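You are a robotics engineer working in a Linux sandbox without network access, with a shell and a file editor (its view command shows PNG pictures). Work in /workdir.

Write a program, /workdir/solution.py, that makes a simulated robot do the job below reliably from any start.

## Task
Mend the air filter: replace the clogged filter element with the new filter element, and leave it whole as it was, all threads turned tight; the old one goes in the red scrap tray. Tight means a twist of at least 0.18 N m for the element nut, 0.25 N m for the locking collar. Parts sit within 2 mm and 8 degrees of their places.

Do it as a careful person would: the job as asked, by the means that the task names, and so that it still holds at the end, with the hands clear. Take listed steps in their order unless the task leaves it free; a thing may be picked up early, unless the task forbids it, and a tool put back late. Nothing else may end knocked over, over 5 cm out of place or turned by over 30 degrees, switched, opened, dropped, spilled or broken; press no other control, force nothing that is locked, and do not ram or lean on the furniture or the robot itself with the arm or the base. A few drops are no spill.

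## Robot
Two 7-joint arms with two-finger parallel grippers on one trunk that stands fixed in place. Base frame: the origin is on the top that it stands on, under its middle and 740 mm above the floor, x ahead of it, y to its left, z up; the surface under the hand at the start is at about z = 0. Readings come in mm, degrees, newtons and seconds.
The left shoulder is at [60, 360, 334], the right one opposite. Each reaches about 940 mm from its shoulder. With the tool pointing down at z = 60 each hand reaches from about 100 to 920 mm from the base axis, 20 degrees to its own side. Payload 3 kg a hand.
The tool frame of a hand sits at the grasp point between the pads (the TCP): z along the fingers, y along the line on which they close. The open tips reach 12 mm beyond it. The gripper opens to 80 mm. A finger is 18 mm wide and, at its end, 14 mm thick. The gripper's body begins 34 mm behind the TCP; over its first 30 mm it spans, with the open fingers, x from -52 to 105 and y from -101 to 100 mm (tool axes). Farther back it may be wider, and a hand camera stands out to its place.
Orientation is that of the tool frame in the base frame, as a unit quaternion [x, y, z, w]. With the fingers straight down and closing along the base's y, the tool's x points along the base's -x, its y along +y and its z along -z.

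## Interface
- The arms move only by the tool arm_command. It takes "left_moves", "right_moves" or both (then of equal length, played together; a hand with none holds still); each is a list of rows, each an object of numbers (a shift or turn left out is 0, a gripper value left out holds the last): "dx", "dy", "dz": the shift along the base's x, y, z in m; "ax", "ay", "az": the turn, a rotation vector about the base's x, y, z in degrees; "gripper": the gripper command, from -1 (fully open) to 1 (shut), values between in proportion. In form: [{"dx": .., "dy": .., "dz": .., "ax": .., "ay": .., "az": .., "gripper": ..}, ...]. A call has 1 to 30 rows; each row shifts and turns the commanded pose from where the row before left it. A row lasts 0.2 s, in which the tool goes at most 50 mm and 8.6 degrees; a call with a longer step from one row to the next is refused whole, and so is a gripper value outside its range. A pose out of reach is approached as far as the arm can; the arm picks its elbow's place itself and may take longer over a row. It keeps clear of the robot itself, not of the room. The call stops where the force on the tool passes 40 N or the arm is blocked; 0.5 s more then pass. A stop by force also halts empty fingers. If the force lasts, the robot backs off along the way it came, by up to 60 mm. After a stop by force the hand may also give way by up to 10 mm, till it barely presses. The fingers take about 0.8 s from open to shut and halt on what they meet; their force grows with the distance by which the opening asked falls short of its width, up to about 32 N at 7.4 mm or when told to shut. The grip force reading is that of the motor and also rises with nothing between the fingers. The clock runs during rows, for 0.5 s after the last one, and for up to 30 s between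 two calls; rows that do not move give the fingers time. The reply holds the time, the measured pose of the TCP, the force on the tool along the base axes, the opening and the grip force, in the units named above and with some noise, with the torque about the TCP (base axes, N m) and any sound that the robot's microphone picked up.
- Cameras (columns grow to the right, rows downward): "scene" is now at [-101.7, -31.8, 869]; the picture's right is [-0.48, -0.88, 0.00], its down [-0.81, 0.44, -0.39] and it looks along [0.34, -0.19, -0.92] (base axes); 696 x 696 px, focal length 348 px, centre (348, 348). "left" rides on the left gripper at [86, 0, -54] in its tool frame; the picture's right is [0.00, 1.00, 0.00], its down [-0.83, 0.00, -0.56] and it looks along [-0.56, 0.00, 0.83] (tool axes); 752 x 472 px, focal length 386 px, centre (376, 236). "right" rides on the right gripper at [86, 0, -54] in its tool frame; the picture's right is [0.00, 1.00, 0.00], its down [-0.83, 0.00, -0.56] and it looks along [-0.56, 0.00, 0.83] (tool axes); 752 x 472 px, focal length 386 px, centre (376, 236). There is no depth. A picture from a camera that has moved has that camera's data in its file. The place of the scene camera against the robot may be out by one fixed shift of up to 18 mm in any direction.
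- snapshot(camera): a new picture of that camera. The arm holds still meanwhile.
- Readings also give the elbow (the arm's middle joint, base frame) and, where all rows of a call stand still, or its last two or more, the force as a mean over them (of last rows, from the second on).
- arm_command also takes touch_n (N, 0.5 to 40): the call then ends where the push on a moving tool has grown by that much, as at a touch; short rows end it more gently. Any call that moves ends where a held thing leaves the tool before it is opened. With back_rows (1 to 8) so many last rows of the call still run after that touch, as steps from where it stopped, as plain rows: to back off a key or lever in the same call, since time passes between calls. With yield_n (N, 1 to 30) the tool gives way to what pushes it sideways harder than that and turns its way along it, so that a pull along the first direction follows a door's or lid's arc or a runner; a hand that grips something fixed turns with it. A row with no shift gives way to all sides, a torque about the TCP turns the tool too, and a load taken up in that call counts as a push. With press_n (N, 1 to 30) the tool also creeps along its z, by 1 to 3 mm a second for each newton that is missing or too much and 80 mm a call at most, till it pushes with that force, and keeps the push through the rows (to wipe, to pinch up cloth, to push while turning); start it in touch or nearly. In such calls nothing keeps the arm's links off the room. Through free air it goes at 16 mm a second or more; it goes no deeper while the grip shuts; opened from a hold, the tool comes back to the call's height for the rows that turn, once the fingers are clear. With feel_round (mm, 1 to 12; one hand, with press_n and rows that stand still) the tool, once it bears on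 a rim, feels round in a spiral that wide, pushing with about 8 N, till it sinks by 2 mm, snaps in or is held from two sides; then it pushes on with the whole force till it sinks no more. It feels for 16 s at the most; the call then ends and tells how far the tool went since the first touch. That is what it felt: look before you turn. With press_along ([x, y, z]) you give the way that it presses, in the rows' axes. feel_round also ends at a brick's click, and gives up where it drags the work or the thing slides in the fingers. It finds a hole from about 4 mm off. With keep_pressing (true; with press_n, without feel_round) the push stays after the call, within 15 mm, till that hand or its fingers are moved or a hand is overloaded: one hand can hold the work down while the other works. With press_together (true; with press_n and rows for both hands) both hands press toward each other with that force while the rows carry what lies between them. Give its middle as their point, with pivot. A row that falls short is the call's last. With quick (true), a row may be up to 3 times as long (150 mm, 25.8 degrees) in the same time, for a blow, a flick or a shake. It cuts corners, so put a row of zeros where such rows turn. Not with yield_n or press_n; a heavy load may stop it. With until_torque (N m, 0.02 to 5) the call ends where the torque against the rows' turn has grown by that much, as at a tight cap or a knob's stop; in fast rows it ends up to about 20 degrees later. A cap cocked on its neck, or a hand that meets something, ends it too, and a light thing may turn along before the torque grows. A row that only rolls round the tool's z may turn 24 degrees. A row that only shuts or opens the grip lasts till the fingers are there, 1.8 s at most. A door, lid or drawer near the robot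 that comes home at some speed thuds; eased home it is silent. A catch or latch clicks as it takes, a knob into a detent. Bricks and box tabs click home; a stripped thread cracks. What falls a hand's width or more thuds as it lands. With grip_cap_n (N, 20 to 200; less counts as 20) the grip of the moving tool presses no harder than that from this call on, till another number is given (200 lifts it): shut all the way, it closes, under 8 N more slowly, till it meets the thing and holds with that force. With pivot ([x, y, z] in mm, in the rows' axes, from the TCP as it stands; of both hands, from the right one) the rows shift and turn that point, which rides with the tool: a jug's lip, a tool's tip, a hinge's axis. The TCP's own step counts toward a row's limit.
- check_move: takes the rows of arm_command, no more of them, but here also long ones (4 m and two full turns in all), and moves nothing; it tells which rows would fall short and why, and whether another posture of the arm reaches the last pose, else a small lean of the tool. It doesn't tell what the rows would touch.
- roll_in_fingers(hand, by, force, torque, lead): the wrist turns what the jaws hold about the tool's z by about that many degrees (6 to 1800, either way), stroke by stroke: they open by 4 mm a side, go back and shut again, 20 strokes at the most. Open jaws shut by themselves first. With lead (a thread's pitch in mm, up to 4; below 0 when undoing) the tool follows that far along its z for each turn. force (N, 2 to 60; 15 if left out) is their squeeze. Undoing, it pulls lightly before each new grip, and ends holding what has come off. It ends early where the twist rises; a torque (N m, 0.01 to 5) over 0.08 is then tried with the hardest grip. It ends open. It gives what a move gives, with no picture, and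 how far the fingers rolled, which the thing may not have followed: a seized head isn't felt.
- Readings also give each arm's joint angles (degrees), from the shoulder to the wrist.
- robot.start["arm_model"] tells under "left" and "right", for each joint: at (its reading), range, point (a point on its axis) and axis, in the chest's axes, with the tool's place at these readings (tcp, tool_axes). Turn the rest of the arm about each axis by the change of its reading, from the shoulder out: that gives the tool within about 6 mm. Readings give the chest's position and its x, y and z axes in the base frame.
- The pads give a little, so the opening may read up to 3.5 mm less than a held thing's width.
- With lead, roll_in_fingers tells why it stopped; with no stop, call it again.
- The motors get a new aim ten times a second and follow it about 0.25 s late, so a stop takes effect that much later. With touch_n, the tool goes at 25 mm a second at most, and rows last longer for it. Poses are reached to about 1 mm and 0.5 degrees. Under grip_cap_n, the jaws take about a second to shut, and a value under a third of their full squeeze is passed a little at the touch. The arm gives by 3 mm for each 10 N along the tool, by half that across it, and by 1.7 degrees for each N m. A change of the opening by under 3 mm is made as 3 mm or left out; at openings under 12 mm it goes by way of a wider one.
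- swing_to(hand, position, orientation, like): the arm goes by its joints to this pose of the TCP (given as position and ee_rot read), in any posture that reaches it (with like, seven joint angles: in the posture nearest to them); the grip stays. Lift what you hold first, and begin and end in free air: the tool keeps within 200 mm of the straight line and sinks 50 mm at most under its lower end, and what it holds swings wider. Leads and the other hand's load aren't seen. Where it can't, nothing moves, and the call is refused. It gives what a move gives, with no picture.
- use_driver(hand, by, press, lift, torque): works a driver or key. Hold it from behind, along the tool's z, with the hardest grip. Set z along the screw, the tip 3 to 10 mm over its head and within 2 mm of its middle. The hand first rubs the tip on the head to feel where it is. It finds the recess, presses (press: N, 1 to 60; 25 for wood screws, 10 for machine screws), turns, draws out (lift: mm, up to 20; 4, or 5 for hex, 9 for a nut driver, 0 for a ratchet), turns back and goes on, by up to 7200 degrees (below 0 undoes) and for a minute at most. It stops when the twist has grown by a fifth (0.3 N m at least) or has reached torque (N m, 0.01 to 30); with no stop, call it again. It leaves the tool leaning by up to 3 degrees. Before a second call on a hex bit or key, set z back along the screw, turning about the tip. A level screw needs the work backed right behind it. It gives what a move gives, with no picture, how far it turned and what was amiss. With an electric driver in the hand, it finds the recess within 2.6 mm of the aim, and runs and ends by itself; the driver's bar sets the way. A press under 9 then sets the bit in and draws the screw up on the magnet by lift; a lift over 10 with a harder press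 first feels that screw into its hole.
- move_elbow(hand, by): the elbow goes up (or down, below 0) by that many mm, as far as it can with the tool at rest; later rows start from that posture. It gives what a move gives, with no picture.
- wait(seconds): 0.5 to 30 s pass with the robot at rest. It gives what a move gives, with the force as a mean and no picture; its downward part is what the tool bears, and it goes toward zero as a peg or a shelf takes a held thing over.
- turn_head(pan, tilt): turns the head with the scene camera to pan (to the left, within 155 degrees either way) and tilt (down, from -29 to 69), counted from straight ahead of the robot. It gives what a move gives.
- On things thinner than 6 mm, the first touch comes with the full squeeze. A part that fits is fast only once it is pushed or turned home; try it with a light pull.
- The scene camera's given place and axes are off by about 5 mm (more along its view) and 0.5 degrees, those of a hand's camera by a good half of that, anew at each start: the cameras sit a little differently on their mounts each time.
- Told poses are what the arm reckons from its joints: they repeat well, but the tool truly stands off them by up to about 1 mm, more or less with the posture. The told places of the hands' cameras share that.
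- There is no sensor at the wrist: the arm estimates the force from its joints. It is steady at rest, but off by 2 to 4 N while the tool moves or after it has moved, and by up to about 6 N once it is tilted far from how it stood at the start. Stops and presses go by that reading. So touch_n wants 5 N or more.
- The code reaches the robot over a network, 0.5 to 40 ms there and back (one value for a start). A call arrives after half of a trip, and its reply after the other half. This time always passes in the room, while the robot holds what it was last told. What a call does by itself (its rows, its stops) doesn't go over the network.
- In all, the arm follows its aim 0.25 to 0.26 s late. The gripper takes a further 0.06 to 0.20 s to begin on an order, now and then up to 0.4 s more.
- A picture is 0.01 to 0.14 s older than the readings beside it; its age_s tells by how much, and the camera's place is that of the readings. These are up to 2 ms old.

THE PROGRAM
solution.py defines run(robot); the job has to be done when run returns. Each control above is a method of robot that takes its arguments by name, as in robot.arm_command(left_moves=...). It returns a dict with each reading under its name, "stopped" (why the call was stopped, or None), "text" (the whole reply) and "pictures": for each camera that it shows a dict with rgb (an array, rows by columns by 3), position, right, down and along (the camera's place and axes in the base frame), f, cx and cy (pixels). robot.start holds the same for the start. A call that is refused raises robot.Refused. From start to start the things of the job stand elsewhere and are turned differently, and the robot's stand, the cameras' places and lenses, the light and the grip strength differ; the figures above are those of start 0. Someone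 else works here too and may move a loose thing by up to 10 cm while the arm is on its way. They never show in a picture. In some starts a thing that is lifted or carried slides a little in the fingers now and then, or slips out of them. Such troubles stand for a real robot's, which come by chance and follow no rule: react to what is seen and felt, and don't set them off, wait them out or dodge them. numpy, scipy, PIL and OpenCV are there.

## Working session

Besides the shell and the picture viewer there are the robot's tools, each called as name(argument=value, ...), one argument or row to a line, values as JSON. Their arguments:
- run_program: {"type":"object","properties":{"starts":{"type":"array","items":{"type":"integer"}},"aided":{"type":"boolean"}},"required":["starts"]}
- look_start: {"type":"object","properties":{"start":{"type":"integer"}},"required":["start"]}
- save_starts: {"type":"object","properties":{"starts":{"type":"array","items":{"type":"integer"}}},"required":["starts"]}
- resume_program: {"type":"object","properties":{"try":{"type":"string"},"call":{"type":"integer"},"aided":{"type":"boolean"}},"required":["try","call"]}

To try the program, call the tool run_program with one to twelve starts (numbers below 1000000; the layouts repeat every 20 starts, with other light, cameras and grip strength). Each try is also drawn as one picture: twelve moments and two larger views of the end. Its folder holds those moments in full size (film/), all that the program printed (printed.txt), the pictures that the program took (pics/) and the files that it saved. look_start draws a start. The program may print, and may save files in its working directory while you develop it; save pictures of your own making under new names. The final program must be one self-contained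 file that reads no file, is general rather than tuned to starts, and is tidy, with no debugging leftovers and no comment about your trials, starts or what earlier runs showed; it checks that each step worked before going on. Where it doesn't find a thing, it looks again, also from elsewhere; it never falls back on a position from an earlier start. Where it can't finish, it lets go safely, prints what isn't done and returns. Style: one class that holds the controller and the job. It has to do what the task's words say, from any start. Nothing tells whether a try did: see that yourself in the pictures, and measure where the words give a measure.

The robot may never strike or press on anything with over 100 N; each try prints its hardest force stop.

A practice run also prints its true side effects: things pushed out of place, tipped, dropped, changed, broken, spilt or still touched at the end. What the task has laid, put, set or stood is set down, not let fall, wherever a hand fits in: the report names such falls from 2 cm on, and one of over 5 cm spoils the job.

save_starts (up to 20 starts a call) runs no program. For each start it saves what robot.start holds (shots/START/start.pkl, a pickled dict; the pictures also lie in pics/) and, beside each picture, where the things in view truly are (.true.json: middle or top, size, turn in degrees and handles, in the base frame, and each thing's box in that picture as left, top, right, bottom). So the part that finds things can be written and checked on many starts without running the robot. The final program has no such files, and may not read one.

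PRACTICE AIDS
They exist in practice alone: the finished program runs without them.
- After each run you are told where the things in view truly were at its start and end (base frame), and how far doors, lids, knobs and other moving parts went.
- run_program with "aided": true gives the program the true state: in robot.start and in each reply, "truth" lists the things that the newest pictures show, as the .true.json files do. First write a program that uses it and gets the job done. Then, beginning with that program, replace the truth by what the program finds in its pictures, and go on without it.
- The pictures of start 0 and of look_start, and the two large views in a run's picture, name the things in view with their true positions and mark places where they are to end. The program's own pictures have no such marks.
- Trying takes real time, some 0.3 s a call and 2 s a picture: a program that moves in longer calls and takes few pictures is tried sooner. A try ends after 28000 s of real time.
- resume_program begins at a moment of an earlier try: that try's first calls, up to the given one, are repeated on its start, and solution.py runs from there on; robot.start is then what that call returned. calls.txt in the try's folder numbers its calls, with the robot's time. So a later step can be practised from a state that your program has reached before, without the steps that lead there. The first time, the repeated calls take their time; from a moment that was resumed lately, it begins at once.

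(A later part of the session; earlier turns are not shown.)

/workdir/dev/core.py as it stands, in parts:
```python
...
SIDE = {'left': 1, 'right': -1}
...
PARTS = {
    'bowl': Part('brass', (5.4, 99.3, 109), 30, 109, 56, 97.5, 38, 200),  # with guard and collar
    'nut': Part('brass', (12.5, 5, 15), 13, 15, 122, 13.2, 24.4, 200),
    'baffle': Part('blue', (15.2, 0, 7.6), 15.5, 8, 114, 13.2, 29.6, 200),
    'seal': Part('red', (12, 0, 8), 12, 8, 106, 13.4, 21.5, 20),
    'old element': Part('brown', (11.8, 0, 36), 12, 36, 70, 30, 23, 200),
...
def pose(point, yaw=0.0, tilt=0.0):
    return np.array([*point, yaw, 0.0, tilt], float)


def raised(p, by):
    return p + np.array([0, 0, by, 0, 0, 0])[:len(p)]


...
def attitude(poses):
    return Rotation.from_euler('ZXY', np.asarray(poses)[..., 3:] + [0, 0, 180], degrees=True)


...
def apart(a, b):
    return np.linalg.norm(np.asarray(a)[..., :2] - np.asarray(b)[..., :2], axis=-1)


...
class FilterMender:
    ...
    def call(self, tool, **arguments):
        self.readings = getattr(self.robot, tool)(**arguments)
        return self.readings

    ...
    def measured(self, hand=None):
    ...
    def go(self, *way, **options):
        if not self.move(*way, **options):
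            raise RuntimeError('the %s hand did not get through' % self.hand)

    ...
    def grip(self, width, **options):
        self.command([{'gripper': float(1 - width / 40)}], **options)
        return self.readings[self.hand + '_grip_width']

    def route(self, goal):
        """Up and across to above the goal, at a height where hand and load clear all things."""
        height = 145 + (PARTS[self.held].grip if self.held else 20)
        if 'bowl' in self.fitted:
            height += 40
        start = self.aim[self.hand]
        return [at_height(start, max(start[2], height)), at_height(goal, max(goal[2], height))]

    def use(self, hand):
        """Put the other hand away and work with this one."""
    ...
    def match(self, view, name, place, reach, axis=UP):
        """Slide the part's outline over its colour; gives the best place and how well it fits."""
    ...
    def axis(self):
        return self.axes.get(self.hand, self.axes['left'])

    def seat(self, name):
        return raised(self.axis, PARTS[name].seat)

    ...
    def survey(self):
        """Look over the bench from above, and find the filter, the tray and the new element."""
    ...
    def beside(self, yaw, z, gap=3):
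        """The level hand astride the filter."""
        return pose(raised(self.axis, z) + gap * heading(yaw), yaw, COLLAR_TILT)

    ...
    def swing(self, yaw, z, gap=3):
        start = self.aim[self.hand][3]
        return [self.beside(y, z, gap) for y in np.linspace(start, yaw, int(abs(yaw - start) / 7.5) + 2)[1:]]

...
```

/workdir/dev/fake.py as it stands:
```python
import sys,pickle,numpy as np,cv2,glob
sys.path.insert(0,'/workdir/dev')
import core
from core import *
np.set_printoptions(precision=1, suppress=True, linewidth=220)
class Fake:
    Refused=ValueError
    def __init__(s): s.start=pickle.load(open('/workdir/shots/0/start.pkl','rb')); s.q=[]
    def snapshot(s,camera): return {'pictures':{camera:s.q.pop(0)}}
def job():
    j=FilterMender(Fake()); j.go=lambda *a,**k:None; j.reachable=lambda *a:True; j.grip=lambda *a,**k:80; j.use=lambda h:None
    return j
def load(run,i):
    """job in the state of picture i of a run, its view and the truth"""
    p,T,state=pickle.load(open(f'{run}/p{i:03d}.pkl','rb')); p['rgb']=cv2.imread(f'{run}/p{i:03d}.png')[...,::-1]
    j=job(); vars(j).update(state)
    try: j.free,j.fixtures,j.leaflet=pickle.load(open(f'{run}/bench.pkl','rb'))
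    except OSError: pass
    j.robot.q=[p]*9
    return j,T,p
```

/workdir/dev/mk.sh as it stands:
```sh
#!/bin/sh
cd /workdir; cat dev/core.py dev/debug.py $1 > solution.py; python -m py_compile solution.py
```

View /tmp/o.png

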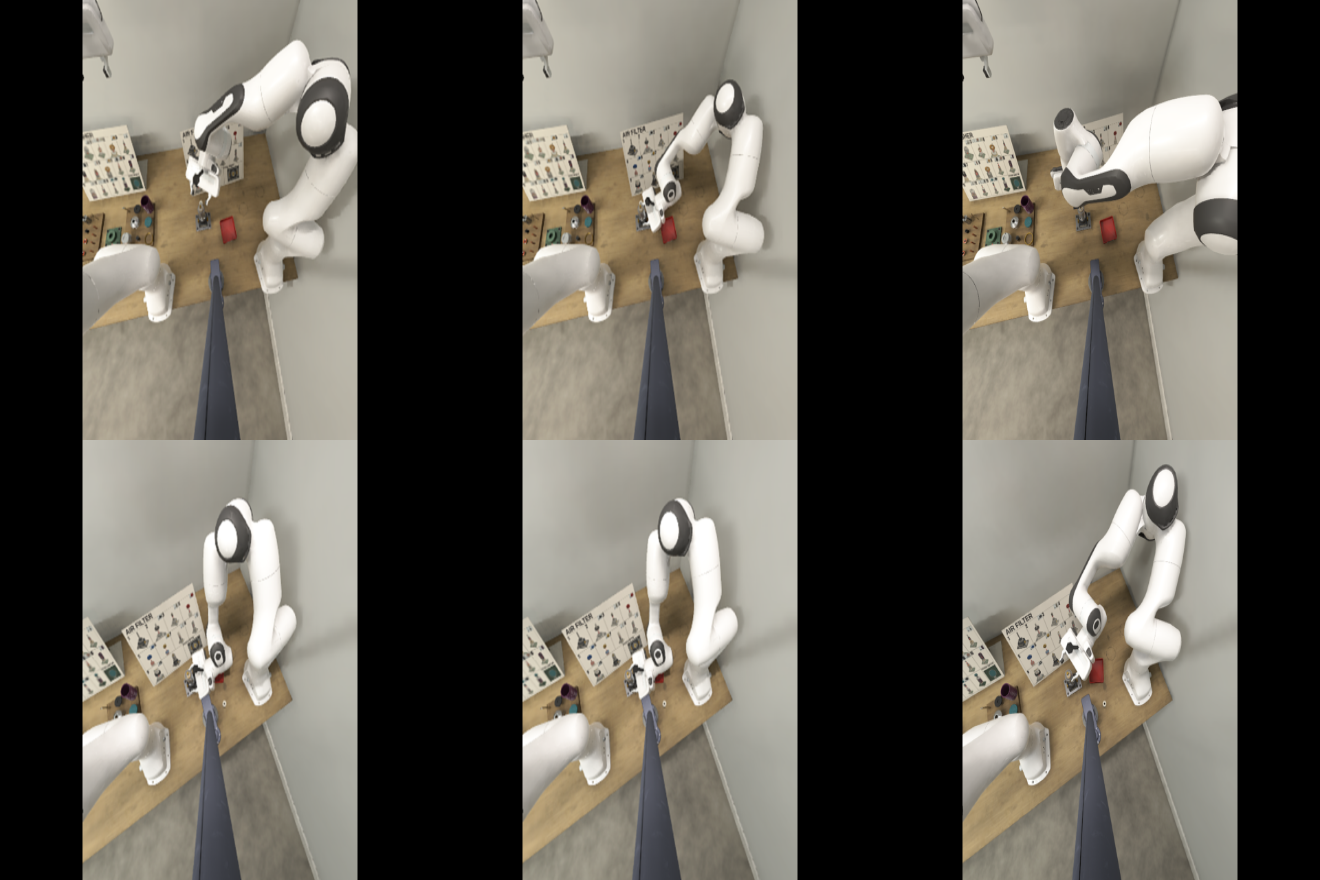

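```bash
cd /workdir; cat > dev/x2.py <<'E'
def experiment(j):
    j.survey(); 
    def st(tag):
        h=j.hand; r=j.readings; print(tag,'yaw %.0f z %.0f'%(j.aim[h][3],j.aim[h][2]),np.round(r[h+'_elbow']).astype(int),np.round(r[h+'_joint angles']).astype(int))
    right = j.axis[0]<200 or j.places['new element'][0]>350
    j.use('right' if right else 'left'); side=SIDE[j.hand]; j.grip(80)
    j.go(*j.route(pose(raised(j.axis,290)))); st('top')
    def up(by):
        try: r=j.call('move_elbow',hand=j.hand,by=by); st('  up %s %s'%(by,[x[:90] for x in r['text'].split('\n') if 'elbow' in x and '_elbow' not in x]))
        except j.robot.Refused as e: print('refused',str(e)[:100])
    for p in (j.beside(50*side,260,10),): j.go(p); st('in')
    up(200)
    j.go(j.beside(85*side,200,10)); st('in'); up(200)
    j.go(j.beside(85*side,63,8),step=20); st('down'); up(200)
    for k in range(12):
        j.go(*j.swing(95*side,63)); 
        if k%4==0: st('hi')
        j.grip(72); j.grip(80)
        j.go(*j.swing(75*side,63)); 
        if k%4==0: st('lo')
    j.call('wait',seconds=8); st('wait'); up(200)
    j.go(j.beside(75*side,200,10),step=20); st('out'); up(200)
    j.go(j.beside(50*side,260,10)); st('out'); j.go(pose(raised(j.axis,290))); st('top')
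E
sh dev/mk.sh dev/x2.py
```

```text
(no output)
```

run_program(
  starts=[2,12,19],
  aided=true,
)

```text
start 2: the program ran to its end; ended at 101 s after 87 calls; force stops 0; side effects: none; picture: runs/024_start2/film.png
truly, at the start (base frame, mm): new filter element middle [9.0, -104.0, 18.0], turned 151.0 degrees; clear filter bowl middle [180.0, 60.0, 111.0], turned -90.0 degrees; slotted guard middle [180.0, 60.0, 100.0], turned -90.0 degrees; element nut middle [180.0, 60.0, 129.0], turned -90.0 degrees; locking collar middle [180.0, 60.0, 58.0], turned -90.0 degrees; scrap top [167.0, -113.0, 4.0], turned 69.0 degrees; filter leaflet middle [391.0, 114.0, 133.0], turned -85.0 degrees
truly, at the end (base frame, mm): swirl ring middle [180.0, 60.0, 65.0], turned -90.0 degrees; new filter element middle [9.0, -104.0, 18.0], turned 151.0 degrees; baffle disc middle [180.0, 60.0, 118.0], turned -90.0 degrees; clear filter bowl middle [180.0, 60.0, 111.0], turned -90.0 degrees; slotted guard middle [180.0, 60.0, 100.0], turned -90.0 degrees; element nut middle [180.0, 60.0, 129.0], turned -90.0 degrees; locking collar middle [180.0, 60.0, 58.0], turned -90.0 degrees; clogged filter element middle [180.0, 60.0, 88.0], turned -90.0 degrees; scrap top [167.0, -113.0, 4.0], turned 69.0 degrees; filter leaflet middle [391.0, 114.0, 133.0], turned -85.0 degrees; red scrap tray middle [167.0, -113.0, 11.0], turned 69.0 degrees
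top yaw 0 z 290 [ -46 -333  642] [ 21 -25  51 142  23  57  56]
in yaw -50 z 260 [  76 -313  657] [ 21  -7  28 155  93  79  32]
  up 200 [] yaw -50 z 260 [  77 -313  657] [ 21  -7  28 155  93  79  32]
in yaw -85 z 200 [  55 -309  657] [ 29  -8  35 168 145  66  15]
  up 200 [] yaw -85 z 200 [  56 -309  657] [ 29  -8  35 168 144  66  15]
down yaw -85 z 63 [ 248 -226  565] [ 27  31  25 156 137  74 -13]
  up 200 [] yaw -85 z 63 [ 230 -213  571] [ 34  29  20 157 139  76 -10]
hi yaw -95 z 63 [ 228 -207  569] [ 34  30  24 159 153  79 -14]
lo yaw -75 z 63 [ 233 -214  569] [ 34  30  18 153 126  73  -6]
hi yaw -95 z 63 [ 229 -208  569] [ 33  30  24 159 153  79 -14]
lo yaw -75 z 63 [ 231 -213  570] [ 35  30  17 153 126  73  -6]
hi yaw -95 z 63 [ 226 -206  569] [ 34  30  24 159 154  79 -14]
lo yaw -75 z 63 [ 232 -214  570] [ 34  30  18 153 126  73  -6]
wait yaw -75 z 63 [ 231 -213  570] [ 34  30  17 153 126  73  -6]
  up 200 [] yaw -75 z 63 [ 231 -213  570] [ 34  30  17 153 126  73  -6]
out yaw -75 z 200 [  81 -306  655] [ 34  -5  24 165 128  67  18]
  up 200 [] yaw -75 z 200 [  82 -306  655] [ 34  -5  24 164 128  68  17]
out yaw -50 z 260 [  82 -317  657] [ 29  -7  19 155  92  78  32]
top yaw 0 z 290 [ -17 -344  651] [ 32 -21  41 142  17  55  61]

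start 12: the program ran to its end; ended at 101 s after 87 calls; force stops 0; side effects: none; picture: runs/024_start12/film.png
truly, at the start (base frame, mm): new filter element middle [362.0, 67.0, 18.0], turned -146.0 degrees; clear filter bowl middle [280.0, 60.0, 111.0], turned -90.0 degrees; slotted guard middle [280.0, 60.0, 100.0], turned -90.0 degrees; element nut middle [280.0, 60.0, 129.0], turned -90.0 degrees; locking collar middle [280.0, 60.0, 58.0], turned -90.0 degrees; scrap top [213.0, -113.0, 4.0], turned -83.0 degrees; filter leaflet middle [542.0, -63.0, 133.0], turned -84.0 degrees
truly, at the end (base frame, mm): swirl ring middle [280.0, 60.0, 65.0], turned -90.0 degrees; new filter element middle [362.0, 67.0, 18.0], turned -146.0 degrees; baffle disc middle [280.0, 60.0, 118.0], turned -90.0 degrees; clear filter bowl middle [280.0, 60.0, 111.0], turned -90.0 degrees; slotted guard middle [280.0, 60.0, 100.0], turned -90.0 degrees; element nut middle [280.0, 60.0, 129.0], turned -90.0 degrees; locking collar middle [280.0, 60.0, 58.0], turned -90.0 degrees; clogged filter element middle [280.0, 60.0, 88.0], turned -90.0 degrees; scrap top [213.0, -113.0, 4.0], turned -83.0 degrees; red scrap tray middle [213.0, -113.0, 11.0], turned -83.0 degrees; filter leaflet middle [542.0, -63.0, 133.0], turned -84.0 degrees
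top yaw 0 z 290 [  21 -305  654] [ 12 -15  48 136  13  55  52]
in yaw -50 z 260 [ 153 -308  643] [  4   5  34 142  80  80  35]
  up 200 [] yaw -50 z 260 [ 153 -308  643] [  4   5  34 142  80  80  35]
in yaw -85 z 200 [ 123 -299  649] [  8   1  38 158 126  65  17]
  up 200 [] yaw -85 z 200 [ 124 -299  649] [  8   1  38 158 126  65  17]
down yaw -85 z 63 [ 289 -279  553] [ 10  35  30 146 122  63  -7]
  up 200 [] yaw -85 z 63 [ 243 -223  568] [ 33  30   9 148 126  73   0]
hi yaw -95 z 63 [ 237 -220  570] [ 34  29  13 150 140  74  -4]
lo yaw -75 z 63 [ 247 -220  562] [ 34  31   7 143 114  73   4]
hi yaw -95 z 63 [ 236 -219  570] [ 34  29  12 150 141  74  -4]
lo yaw -75 z 63 [ 249 -222  562] [ 33  31   8 143 114  73   4]
hi yaw -95 z 63 [ 239 -221  570] [ 33  30  13 150 141  74  -5]
lo yaw -75 z 63 [ 251 -224  562] [ 32  31   9 143 114  73   3]
wait yaw -75 z 63 [ 250 -224  562] [ 32  31   9 143 114  72   4]
  up 200 [] yaw -75 z 63 [ 250 -224  562] [ 32  31   9 143 114  72   4]
out yaw -75 z 200 [ 138 -294  644] [ 31   4  12 154 112  69  21]
  up 200 [] yaw -75 z 200 [ 139 -293  644] [ 31   4  12 154 112  69  21]
out yaw -50 z 260 [ 146 -299  643] [ 28   4   9 142  81  82  35]
top yaw 0 z 290 [  53 -323  658] [ 38 -10  24 136   5  54  58]

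start 19: the program ran to its end; ended at 98 s after 86 calls; force stops 0; side effects: none; picture: runs/024_start19/film.png
truly, at the start (base frame, mm): new filter element middle [264.0, -88.0, 18.0], turned 148.0 degrees; clear filter bowl middle [230.0, 10.0, 111.0], turned -90.0 degrees; slotted guard middle [230.0, 10.0, 100.0], turned -90.0 degrees; element nut middle [230.0, 10.0, 129.0], turned -90.0 degrees; locking collar middle [230.0, 10.0, 58.0], turned -90.0 degrees; scrap top [114.0, -92.0, 4.0], turned -95.0 degrees; filter leaflet middle [453.0, -1.0, 133.0], turned -102.0 degrees; ribbed grip middle [348.0, 395.0, 54.0], turned -90.0 degrees
truly, at the end (base frame, mm): swirl ring middle [230.0, 10.0, 65.0], turned -90.0 degrees; new filter element middle [264.0, -88.0, 18.0], turned 148.0 degrees; baffle disc middle [230.0, 10.0, 118.0], turned -90.0 degrees; clear filter bowl middle [230.0, 10.0, 111.0], turned -90.0 degrees; slotted guard middle [230.0, 10.0, 100.0], turned -90.0 degrees; element nut middle [230.0, 10.0, 129.0], turned -90.0 degrees; locking collar middle [230.0, 10.0, 58.0], turned -90.0 degrees; clogged filter element middle [230.0, 10.0, 88.0], turned -90.0 degrees; scrap top [114.0, -92.0, 4.0], turned -95.0 degrees; filter leaflet middle [453.0, -1.0, 133.0], turned -102.0 degrees; red scrap tray middle [114.0, -92.0, 11.0], turned -95.0 degrees
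top yaw 0 z 290 [-70 354 634] [ 22 -33  41 150  24  59  45]
in yaw 50 z 260 [ 87 328 658] [ 16  -8  16 156  79  86  31]
  up 200 [] yaw 50 z 260 [ 87 328 658] [ 16  -8  16 156  79  86  31]
in yaw 85 z 200 [ 59 328 659] [ 22 -12  21 173 124  72  18]
  up 200 [] yaw 85 z 200 [ 59 328 659] [ 22 -12  21 173 124  72  18]
down yaw 85 z 63 [261 266 574] [ 19  28  16 159 120  76 -10]
  up 200 [] yaw 85 z 63 [260 266 575] [ 19  28  16 160 121  76 -10]
hi yaw 95 z 63 [260 262 573] [ 19  29  19 162 135  79 -14]
lo yaw 75 z 63 [262 265 573] [ 20  29  14 155 109  74  -5]
hi yaw 95 z 63 [260 264 574] [ 18  29  20 162 135  78 -14]
lo yaw 75 z 63 [262 267 573] [ 19  29  15 155 109  73  -5]
hi yaw 95 z 63 [260 263 573] [ 18  29  20 163 135  79 -14]
lo yaw 75 z 63 [263 266 573] [ 19  29  15 155 109  73  -5]
wait yaw 75 z 63 [263 267 573] [ 19  29  16 155 109  73  -6]
  up 200 [] yaw 75 z 63 [263 267 573] [ 19  29  16 155 109  73  -6]
out yaw 75 z 200 [ 85 322 658] [ 18  -8  20 168 109  75  19]
  up 200 [] yaw 75 z 200 [ 86 322 657] [ 18  -7  20 168 109  75  19]
out yaw 50 z 260 [ 90 327 658] [ 15  -7  17 156  78  87  31]
top yaw 0 z 290 [-68 357 635] [ 23 -32  40 150  24  58  45]
```

```bash
cd /workdir; awk '$1>=232 && $1<=345' runs/021_start13/log.txt | cut -c1-230; echo; awk '$1>=388 && $1<=402' runs/021_start8/log.txt | cut -c1-330;  echo; awk '$1>=326 && $1<=337' runs/021_start9/log.txt | cut -c1-230; grep -h "held" runs/021_*/log.txt | grep -v "roll\|come off" | awk '{$1="";$2="";print}' | sed 's/tcp.*\] w/w/' | sort | cut -c1-60 | column -c 200
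```

```text
 232  531.5    look p013 [289.  175.9 158.2 -69.6   0.    0. ] tray [ 10.7 -35.9]; bowl [-2.3  1.1]; nut [1.7 1.7]; new element [ 1.3 -1. ]
 233  534.0    held baffle [ 0.7 -0.4  8.9  0. ] tcp [291.7 168.5  34.9] w 28.8
 234  536.5        {'touch_n': 6} p [292.4 168.2  12.6] F [-0.3, 1.6, 0.1] Tz 0.02 w 28.9 stopped in row 10 (left hand): changed by as much as was asked
 237  538.4    look p014 [292.4 168.2  35.4 -69.6  -0.3   0.2] baffle [-0.  -0.1]
 237  538.4    done {'baffle': ([292.0, 169.0, 4.0], -106.0, 0)} 
 237  538.4 >> bring seal bench left
 239  538.4    plan left [280.2  59.3 119.4 -83.8   0.    0. ]
 242  543.2 >> take seal [280.2  59.3 119.4 -83.8   0.    0. ] left
 249  553.7    look p015 [ 245.3  -64.5  158.4 -261.1    0.     0. ] tray [0.5 2.4]; nut [ 1.4 -1. ]; new element [ 1.1 -1.1]
 250  555.4    held seal [ 1.   0.2 29.8  0. ] tcp [243.1 -55.1  34.8] w 23.2
 251  555.8        {'touch_n': 6} p [243.1 -55.   34.7] F [-0.2, 1.8, 0.2] Tz -0.17 w 13.5 stopped in row 1 (left hand): the held thing left the tool
 251  555.8    !! FAIL in set_down : the seal did not come down on the bench
 251  555.8 >> empty_hand left
 252  557.3       wait {'seconds': 1.0} p [243.1 -55.   34.6] F [-0.2, 1.6, 0.2] Tz -0.18 w 0.0 
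 254  561.0 >> search seal left
 258  568.5    look p016 [230.2  59.3 310.    0.    0.    0. ] tray [ 0.  -0.6]; nut [ 1.5 -1.2]; baffle [ 0.9 -0.8]; seal [ 0.6 -0.5]
 260  568.5    plan left [ 243.6  -56.5   13.4 -156.2    0.     0. ]
 264  574.3    look p017 [ 290.2  -36.   165.  -156.2    0.     0. ] tray [-1.6 -1.4]; nut [ 0.8 -1.1]; seal [-0.9 -0.5]; new element [-0.8 -1.3]
 266  576.1    look p018 [ 243.6  -56.5   36.  -156.2    0.     0. ] seal [-0.  -0.5]
 270  579.3 >> take seal [ 243.   -56.5   13.4 -156.2    0.     0. ] left
 273  583.8    held seal [-0.4 -0.3  8.7  0. ] tcp [242.5 -56.1  32.7] w 20.1
 277  587.7    look p019 [223.  -81.  158.4 -54.4   0.    0. ] tray [-1.3 -2.6]; nut [ 0.7 -2.3]
 279  592.0        {'touch_n': 6} p [228.4 -87.6  13.2] F [0.0, 1.6, 1.0] Tz 0.1 w 20.1 stopped in row 10 (left hand): changed by as much as was asked
 282  594.1    look p020 [228.4 -87.6  35.8 -53.9   0.2  -0.3] nut [ 0.7 -2.3]; seal [ 0.1 -0.4]
 282  594.1    done {'seal': ([228.0, -88.0, 4.0], -172.0, 0)} 
 282  594.1 >> bring old element tray left
 284  594.1    plan left [280.2  59.3 100.  -83.8   0.    0. ]
 287  598.3 >> take old element [280.2  59.3 100.  -83.8   0.    0. ] left
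 294  606.8    look p021 [ 346.8  -44.3  175.  -116.2    0.     0. ] tray [-1.5 -1.7]; nut [ 1.1 -1.6]; seal [ 0.1 -0.9]
 295  608.6    held old element [ 0.3  0.1 11.9  0. ] tcp [339.8 -58.3  54.9] w 23.4
 296  611.1        {'touch_n': 6} p [340.  -59.   34.2] F [-1.3, 0.7, -0.3] Tz -0.09 w 23.4 stopped in row 10 (left hand): changed by as much as was asked
 299  613.3    look p022 [ 340.   -59.    68.2 -116.2   -0.4    0.1] tray [-1.7 -3.2]; nut [ 3.2 -1.5]; seal [ 2.4 -0.5]; old element [ 0.3 -1.5]
 299  613.3    done {'old element': ([340.0, -58.0, 22.0], -121.0, 0)} 
 299  613.3 >> bring new element filter left
 301  613.3    plan left [ 144.2   51.7   30.  -119.7    0.     0. ]
 305  616.9    look p023 [ 169.4   95.8  165.  -119.7    0.     0. ] nut [-0.4  0.7]; seal [-0.8  2.2]; new element [-0.7 -1.3]
 307  619.2    look p024 [ 144.2   51.7   64.  -119.7    0.     0. ] nut [-0.4  1.2]; seal [-1.5  2.7]; new element [ 0.2 -0.9]
 309  620.8 >> take new element [ 145.2   52.1   30.  -119.7    0.     0. ] left
 310  623.0        {'touch_n': 8} p [145.1  51.8  39.5] F [0.5, 1.7, 0.9] Tz 0.01 w 43.5  left hand out of reach, approached as far as the arm can: row 6 (row 6: the arm would meet the robot's body; short by 5.0 mm and 0.0 degrees
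 310  623.0    !! FAIL in take : the fingers met something over the new element
 310  623.0 >> empty_hand left
 311  624.5       wait {'seconds': 1.0} p [145.2  51.8  39.5] F [0.4, 1.6, 0.8] Tz 0.01 w 43.5 
 313  628.0 >> search new element left
 316  631.6    look p025 [ 95.2  52.1 310.    0.    0.    0. ] tray [-2.4 -1.3]; nut [ 0.7 -1.6]; baffle [ 1.7 -1.2]; seal [ 0.9 -1. ]; new element [ 1.2 -1.9]
 318  631.6    plan left [146.2  51.1  30.  -44.4   0.    0. ]
 322  634.6    look p026 [109.9  86.6 165.  -44.4   0.    0. ] tray [-4.4  1.6]; nut [-0.2 -0.6]; baffle [ 1.2 -1.8]; seal [ 1.3 -1.9]; new element [ 0.6 -2. ]
 324  636.6    look p027 [146.2  51.1  64.  -44.4   0.    0. ] nut [-0.6  0.8]; seal [ 1.  -0.6]; new element [ 0.5 -1.2]
 327  639.0 >> take new element [145.5  51.8  30.  -44.4   0.    0. ] left
 330  643.0    held new element [ 1.   0.4 11.4  0. ] tcp [145.4  52.   49.4] w 24.0
 339  654.0        {'touch_n': 7} p [279.8  59.   99.1] F [-0.9, 1.6, 1.1] Tz -0.12 w 24.0 stopped in row 18 (left hand): changed by as much as was asked
 342  656.1    done {'new element': ([280.0, 60.0, 88.0], -160.0, 0)} 
 342  656.1 >> bring seal filter left
 344  656.1    plan left [229.  -88.6  13.4  35.6   0.    0. ]

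 390  569.3    held seal [-0.3 -0.5  9.9  0. ] tcp [276.6 -56.4  32.9] w 20.7
 396  575.8        {'touch_n': 7} p [280.2  59.8 139.4] F [1.3, 0.8, -0.9] Tz 0.08 w 20.7 stopped in row 5 (left hand): changed by as much as was asked
 397  584.4    !! SLID seal [-0.8  0.4  7.2  0. ] tcp [280.8  59.5 118.2] w 21.8
 397  584.4        {'press_n': 8, 'feel_round': 5, 'press_along': [0, 0, -1]} p [280.8  59.5 118.2] F [0.5, -0.1, -0.6] Tz 0.11 w 21.8 stopped in row 2 (left hand): passed its limit at 44 N (the readings are from after the stop) the left tool went since the first touch: [0.5, -0.3, -21.1]
 400  586.2    done {'seal': ([280.0, 60.0, 110.0], -61.0, 0)} 
 400  586.2 >> bring baffle filter left
 402  586.2    plan left [ 373.1   -6.9   13.2 -199.5    0.     0. ]

 326  496.2 >> take nut [ 261.3 -105.1   13.2 -246.5    0.     0. ] left
 329  500.5    held nut [-2.4  0.7  5.3  0. ] tcp [ 261.6 -104.9   32.3] w 24.3
 335  510.1    !! SLID nut [-1.8 -1.   5.8  0. ] tcp [279.7   9.6 151.8] w 24.3
 337  511.7        {'touch_n': 7} p [279.6  10.4 141.1] F [1.2, -0.5, -1.1] Tz -0.06 w 24.3 stopped in row 5 (left hand): changed by as much as was askedbash: column: command not found
```

```bash
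cd /workdir; cat > /tmp/t4.py <<'E'
import sys,os; sys.path.insert(0,"dev")
from fake import *
rows=[]
for run in sorted(glob.glob('runs/021_start*')):
    a,b=[],[]; line=run[-7:]
    for i in range(len(glob.glob(run+'/p*.pkl'))):
        _,T,st=pickle.load(open(f'{run}/p{i:03d}.pkl','rb'))
        aim=st['aim'][st['hand']]
        if st['held'] and apart(aim,st['axes']['left'])<2 and abs(aim[2]-128-PARTS[st['held']].grip-(24 if st['held']=='bowl' else 10))<3:
            j,T,p=load(run,i); v=j.snapshot(); n=j.held; nominal=raised(j.measured()[:3],-(96 if 0 else PARTS[n].grip))
            pl,q=j.match(v,n,nominal,7); R=attitude(aim).inv()
            tr=R.apply(np.array(T[n]['centre'])-j.measured()[:3]) if n in T else None
            line+=' | %s %s q%.2f %s'%(n[:4],R.apply(pl-nominal)[:2],q,tr)
            a.append(p['rgb'][200:472,236:516,::-1])
            j,T,p=load(run,i+1); v=j.snapshot(); pl,q=j.match(v,n,j.seat(n),4); line+=' after %s q%.2f'%((pl-j.seat(n))[:2],q)
            b.append(p['rgb'][120:392,236:516,::-1])
    print(line)
    if len(a)==5 and run[-2:] in('t9','14'): rows+=[np.hstack(a),np.hstack(b)]
cv2.imwrite('/tmp/o.png',np.vstack(rows))
E
python /tmp/t4.py
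```

```text
_start0 | new  [-1.4  0.2] q0.58 [ 0.  -0.4 11.6] after [ 0.9 -0. ] q0.73 | seal [ 0.3 -1.2] q0.44 [-0.1  0.3 10.5] after [-0.1 -1.4] q0.75 | baff [1.1 0.3] q0.70 [0.3 0.4 9.5] after [0.7 0. ] q0.68 | nut [-0.7 -0.3] q0.87 [-0.3 -0.1  5.6] after [ 0.2 -0.4] q0.85 | bowl [-1.6  1. ] q0.68 [ 0.3 -0.3 42.2] after [0.1 0.2] q0.82
start10 | new  [-1.1 -0.1] q0.46 [-0.5 -0.2 11.6] after [ 0.1 -0.4] q0.66 | seal [-0.7  1.8] q0.47 [-0.1 -0.4  9.7] after [ 0.2 -0.7] q0.75 | baff [-1.3  0.1] q0.82 [ 0.1 -0.5  8.4] after [0.5 0.4] q0.79 | nut [-2.2 -0.4] q0.86 [-0.5 -0.1  5.7] after [ 0.4 -0.2] q0.87 | bowl [-1.6 -0.1] q0.60 [-0.4 -0.2 43.3] after [-0.4  0.1] q0.77
start11 | new  [-0.4  0.8] q0.55 [ 0.1  0.5 11.4] after [0.5 0.2] q0.71 | seal [1.4 2.4] q0.47 [-0.   0.1  9.4] after [-0.8 -0.1] q0.58 | baff [0.6 0.5] q0.48 [ 2.4 -0.4  9.4] after [-0.8  1.6] q0.55 | nut [0.7 0.6] q0.66 [ 0.3 -0.2  4.7] after [0.6 0.1] q0.65 | bowl [1.1 0.2] q0.59 [-1.2  0.8 43.5] after [-0.7  0.6] q0.69
start12
start13 | new  [-0.9  0.1] q0.63 [ 0.4 -0.4 11.1] after [-0.5 -0.3] q0.66 | seal [ 1.3 -2.8] q0.41 [ 0.3 -0.3  9.8] after [ 0.9 -1.3] q0.48 | baff [0.4 0.3] q0.52 [-0.3 -0.6  9.2] after [2.  0.4] q0.51 | nut [ 1.2 -0.3] q0.67 [0.2 0.3 5.1] after [ 0.8 -0.7] q0.44
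start14 | new  [ 1.5 -1. ] q0.55 [ 0.6 -0.1 10.7] after [-0.3  0.4] q0.63 | seal [ 2.  -2.4] q0.44 [-0.2 -0.1 10. ] after [-0.3 -1.3] q0.55 | baff [-0.2  0.4] q0.53 [ 1.7 -0.1  8.1] after [ 0.9 -1.6] q0.54 | nut [1.8 0.5] q0.60 [0.1 0.4 5.7] after [0.1 0.3] q0.61 | bowl [ 1.1 -0.7] q0.62 [-0.6  0.4 43.5] after [-0.2 -0.3] q0.70
_start2
_start5 | new  [-0.5  0.7] q0.52 [ 0.3 -0.3 12.1] after [-0.3  0.6] q0.72 | seal [-0.2 -1.1] q0.48 [0.9 0.1 8.6] after [ 0.2 -1. ] q0.69 | baff [-1.8  0.7] q0.77 [0.9 0.2 8.2] after [ 0.2 -0.1] q0.69 | nut [-1.7  0.1] q0.86 [-1.3  0.1  5.8] after [-0.1 -0.4] q0.85 | bowl [0.2 0.6] q0.74 [-0.8  0.5 43.4] after [ 0.5 -0.6] q0.77
_start8 | new  [ 0.9 -0. ] q0.64 [ 0.7 -0.4 11.8] after [-0.3  0.9] q0.73 | seal [ 0.3 -1.4] q0.48 [-0.4  0.7  9.9] after [-1.  -0.6] q0.58 | baff [-0.8  0.6] q0.59 [-1.3  0.4  9.3] after [-1.5 -0.5] q0.55 | nut [1.  0.1] q0.69 [-0.1  0.3  5.8] after [-0.  0.] q0.71 | bowl [0.  0.6] q0.64 [-0.6  0.2 42.5] after [ 0.1 -0.5] q0.69
_start9 | new  [-1.2 -0.4] q0.62 [-0.6 -0.3 11.3] after [-0.7  0. ] q0.71 | seal [ 0.1 -2.6] q0.53 [-1.2 -0.1  9.3] after [-0.1  0.2] q0.69 | baff [-1.   0.2] q0.61 [-1.7  0.3  9.3] after [1.7 0.6] q0.57 | nut [-0.8 -0.2] q0.85 [-1.8 -1.   5.8] after [0.2 0. ] q0.82 | bowl [ 0.7 -0.3] q0.79 [ 0.1 -0.  43. ] after [-0.3 -0.3] q0.82
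```

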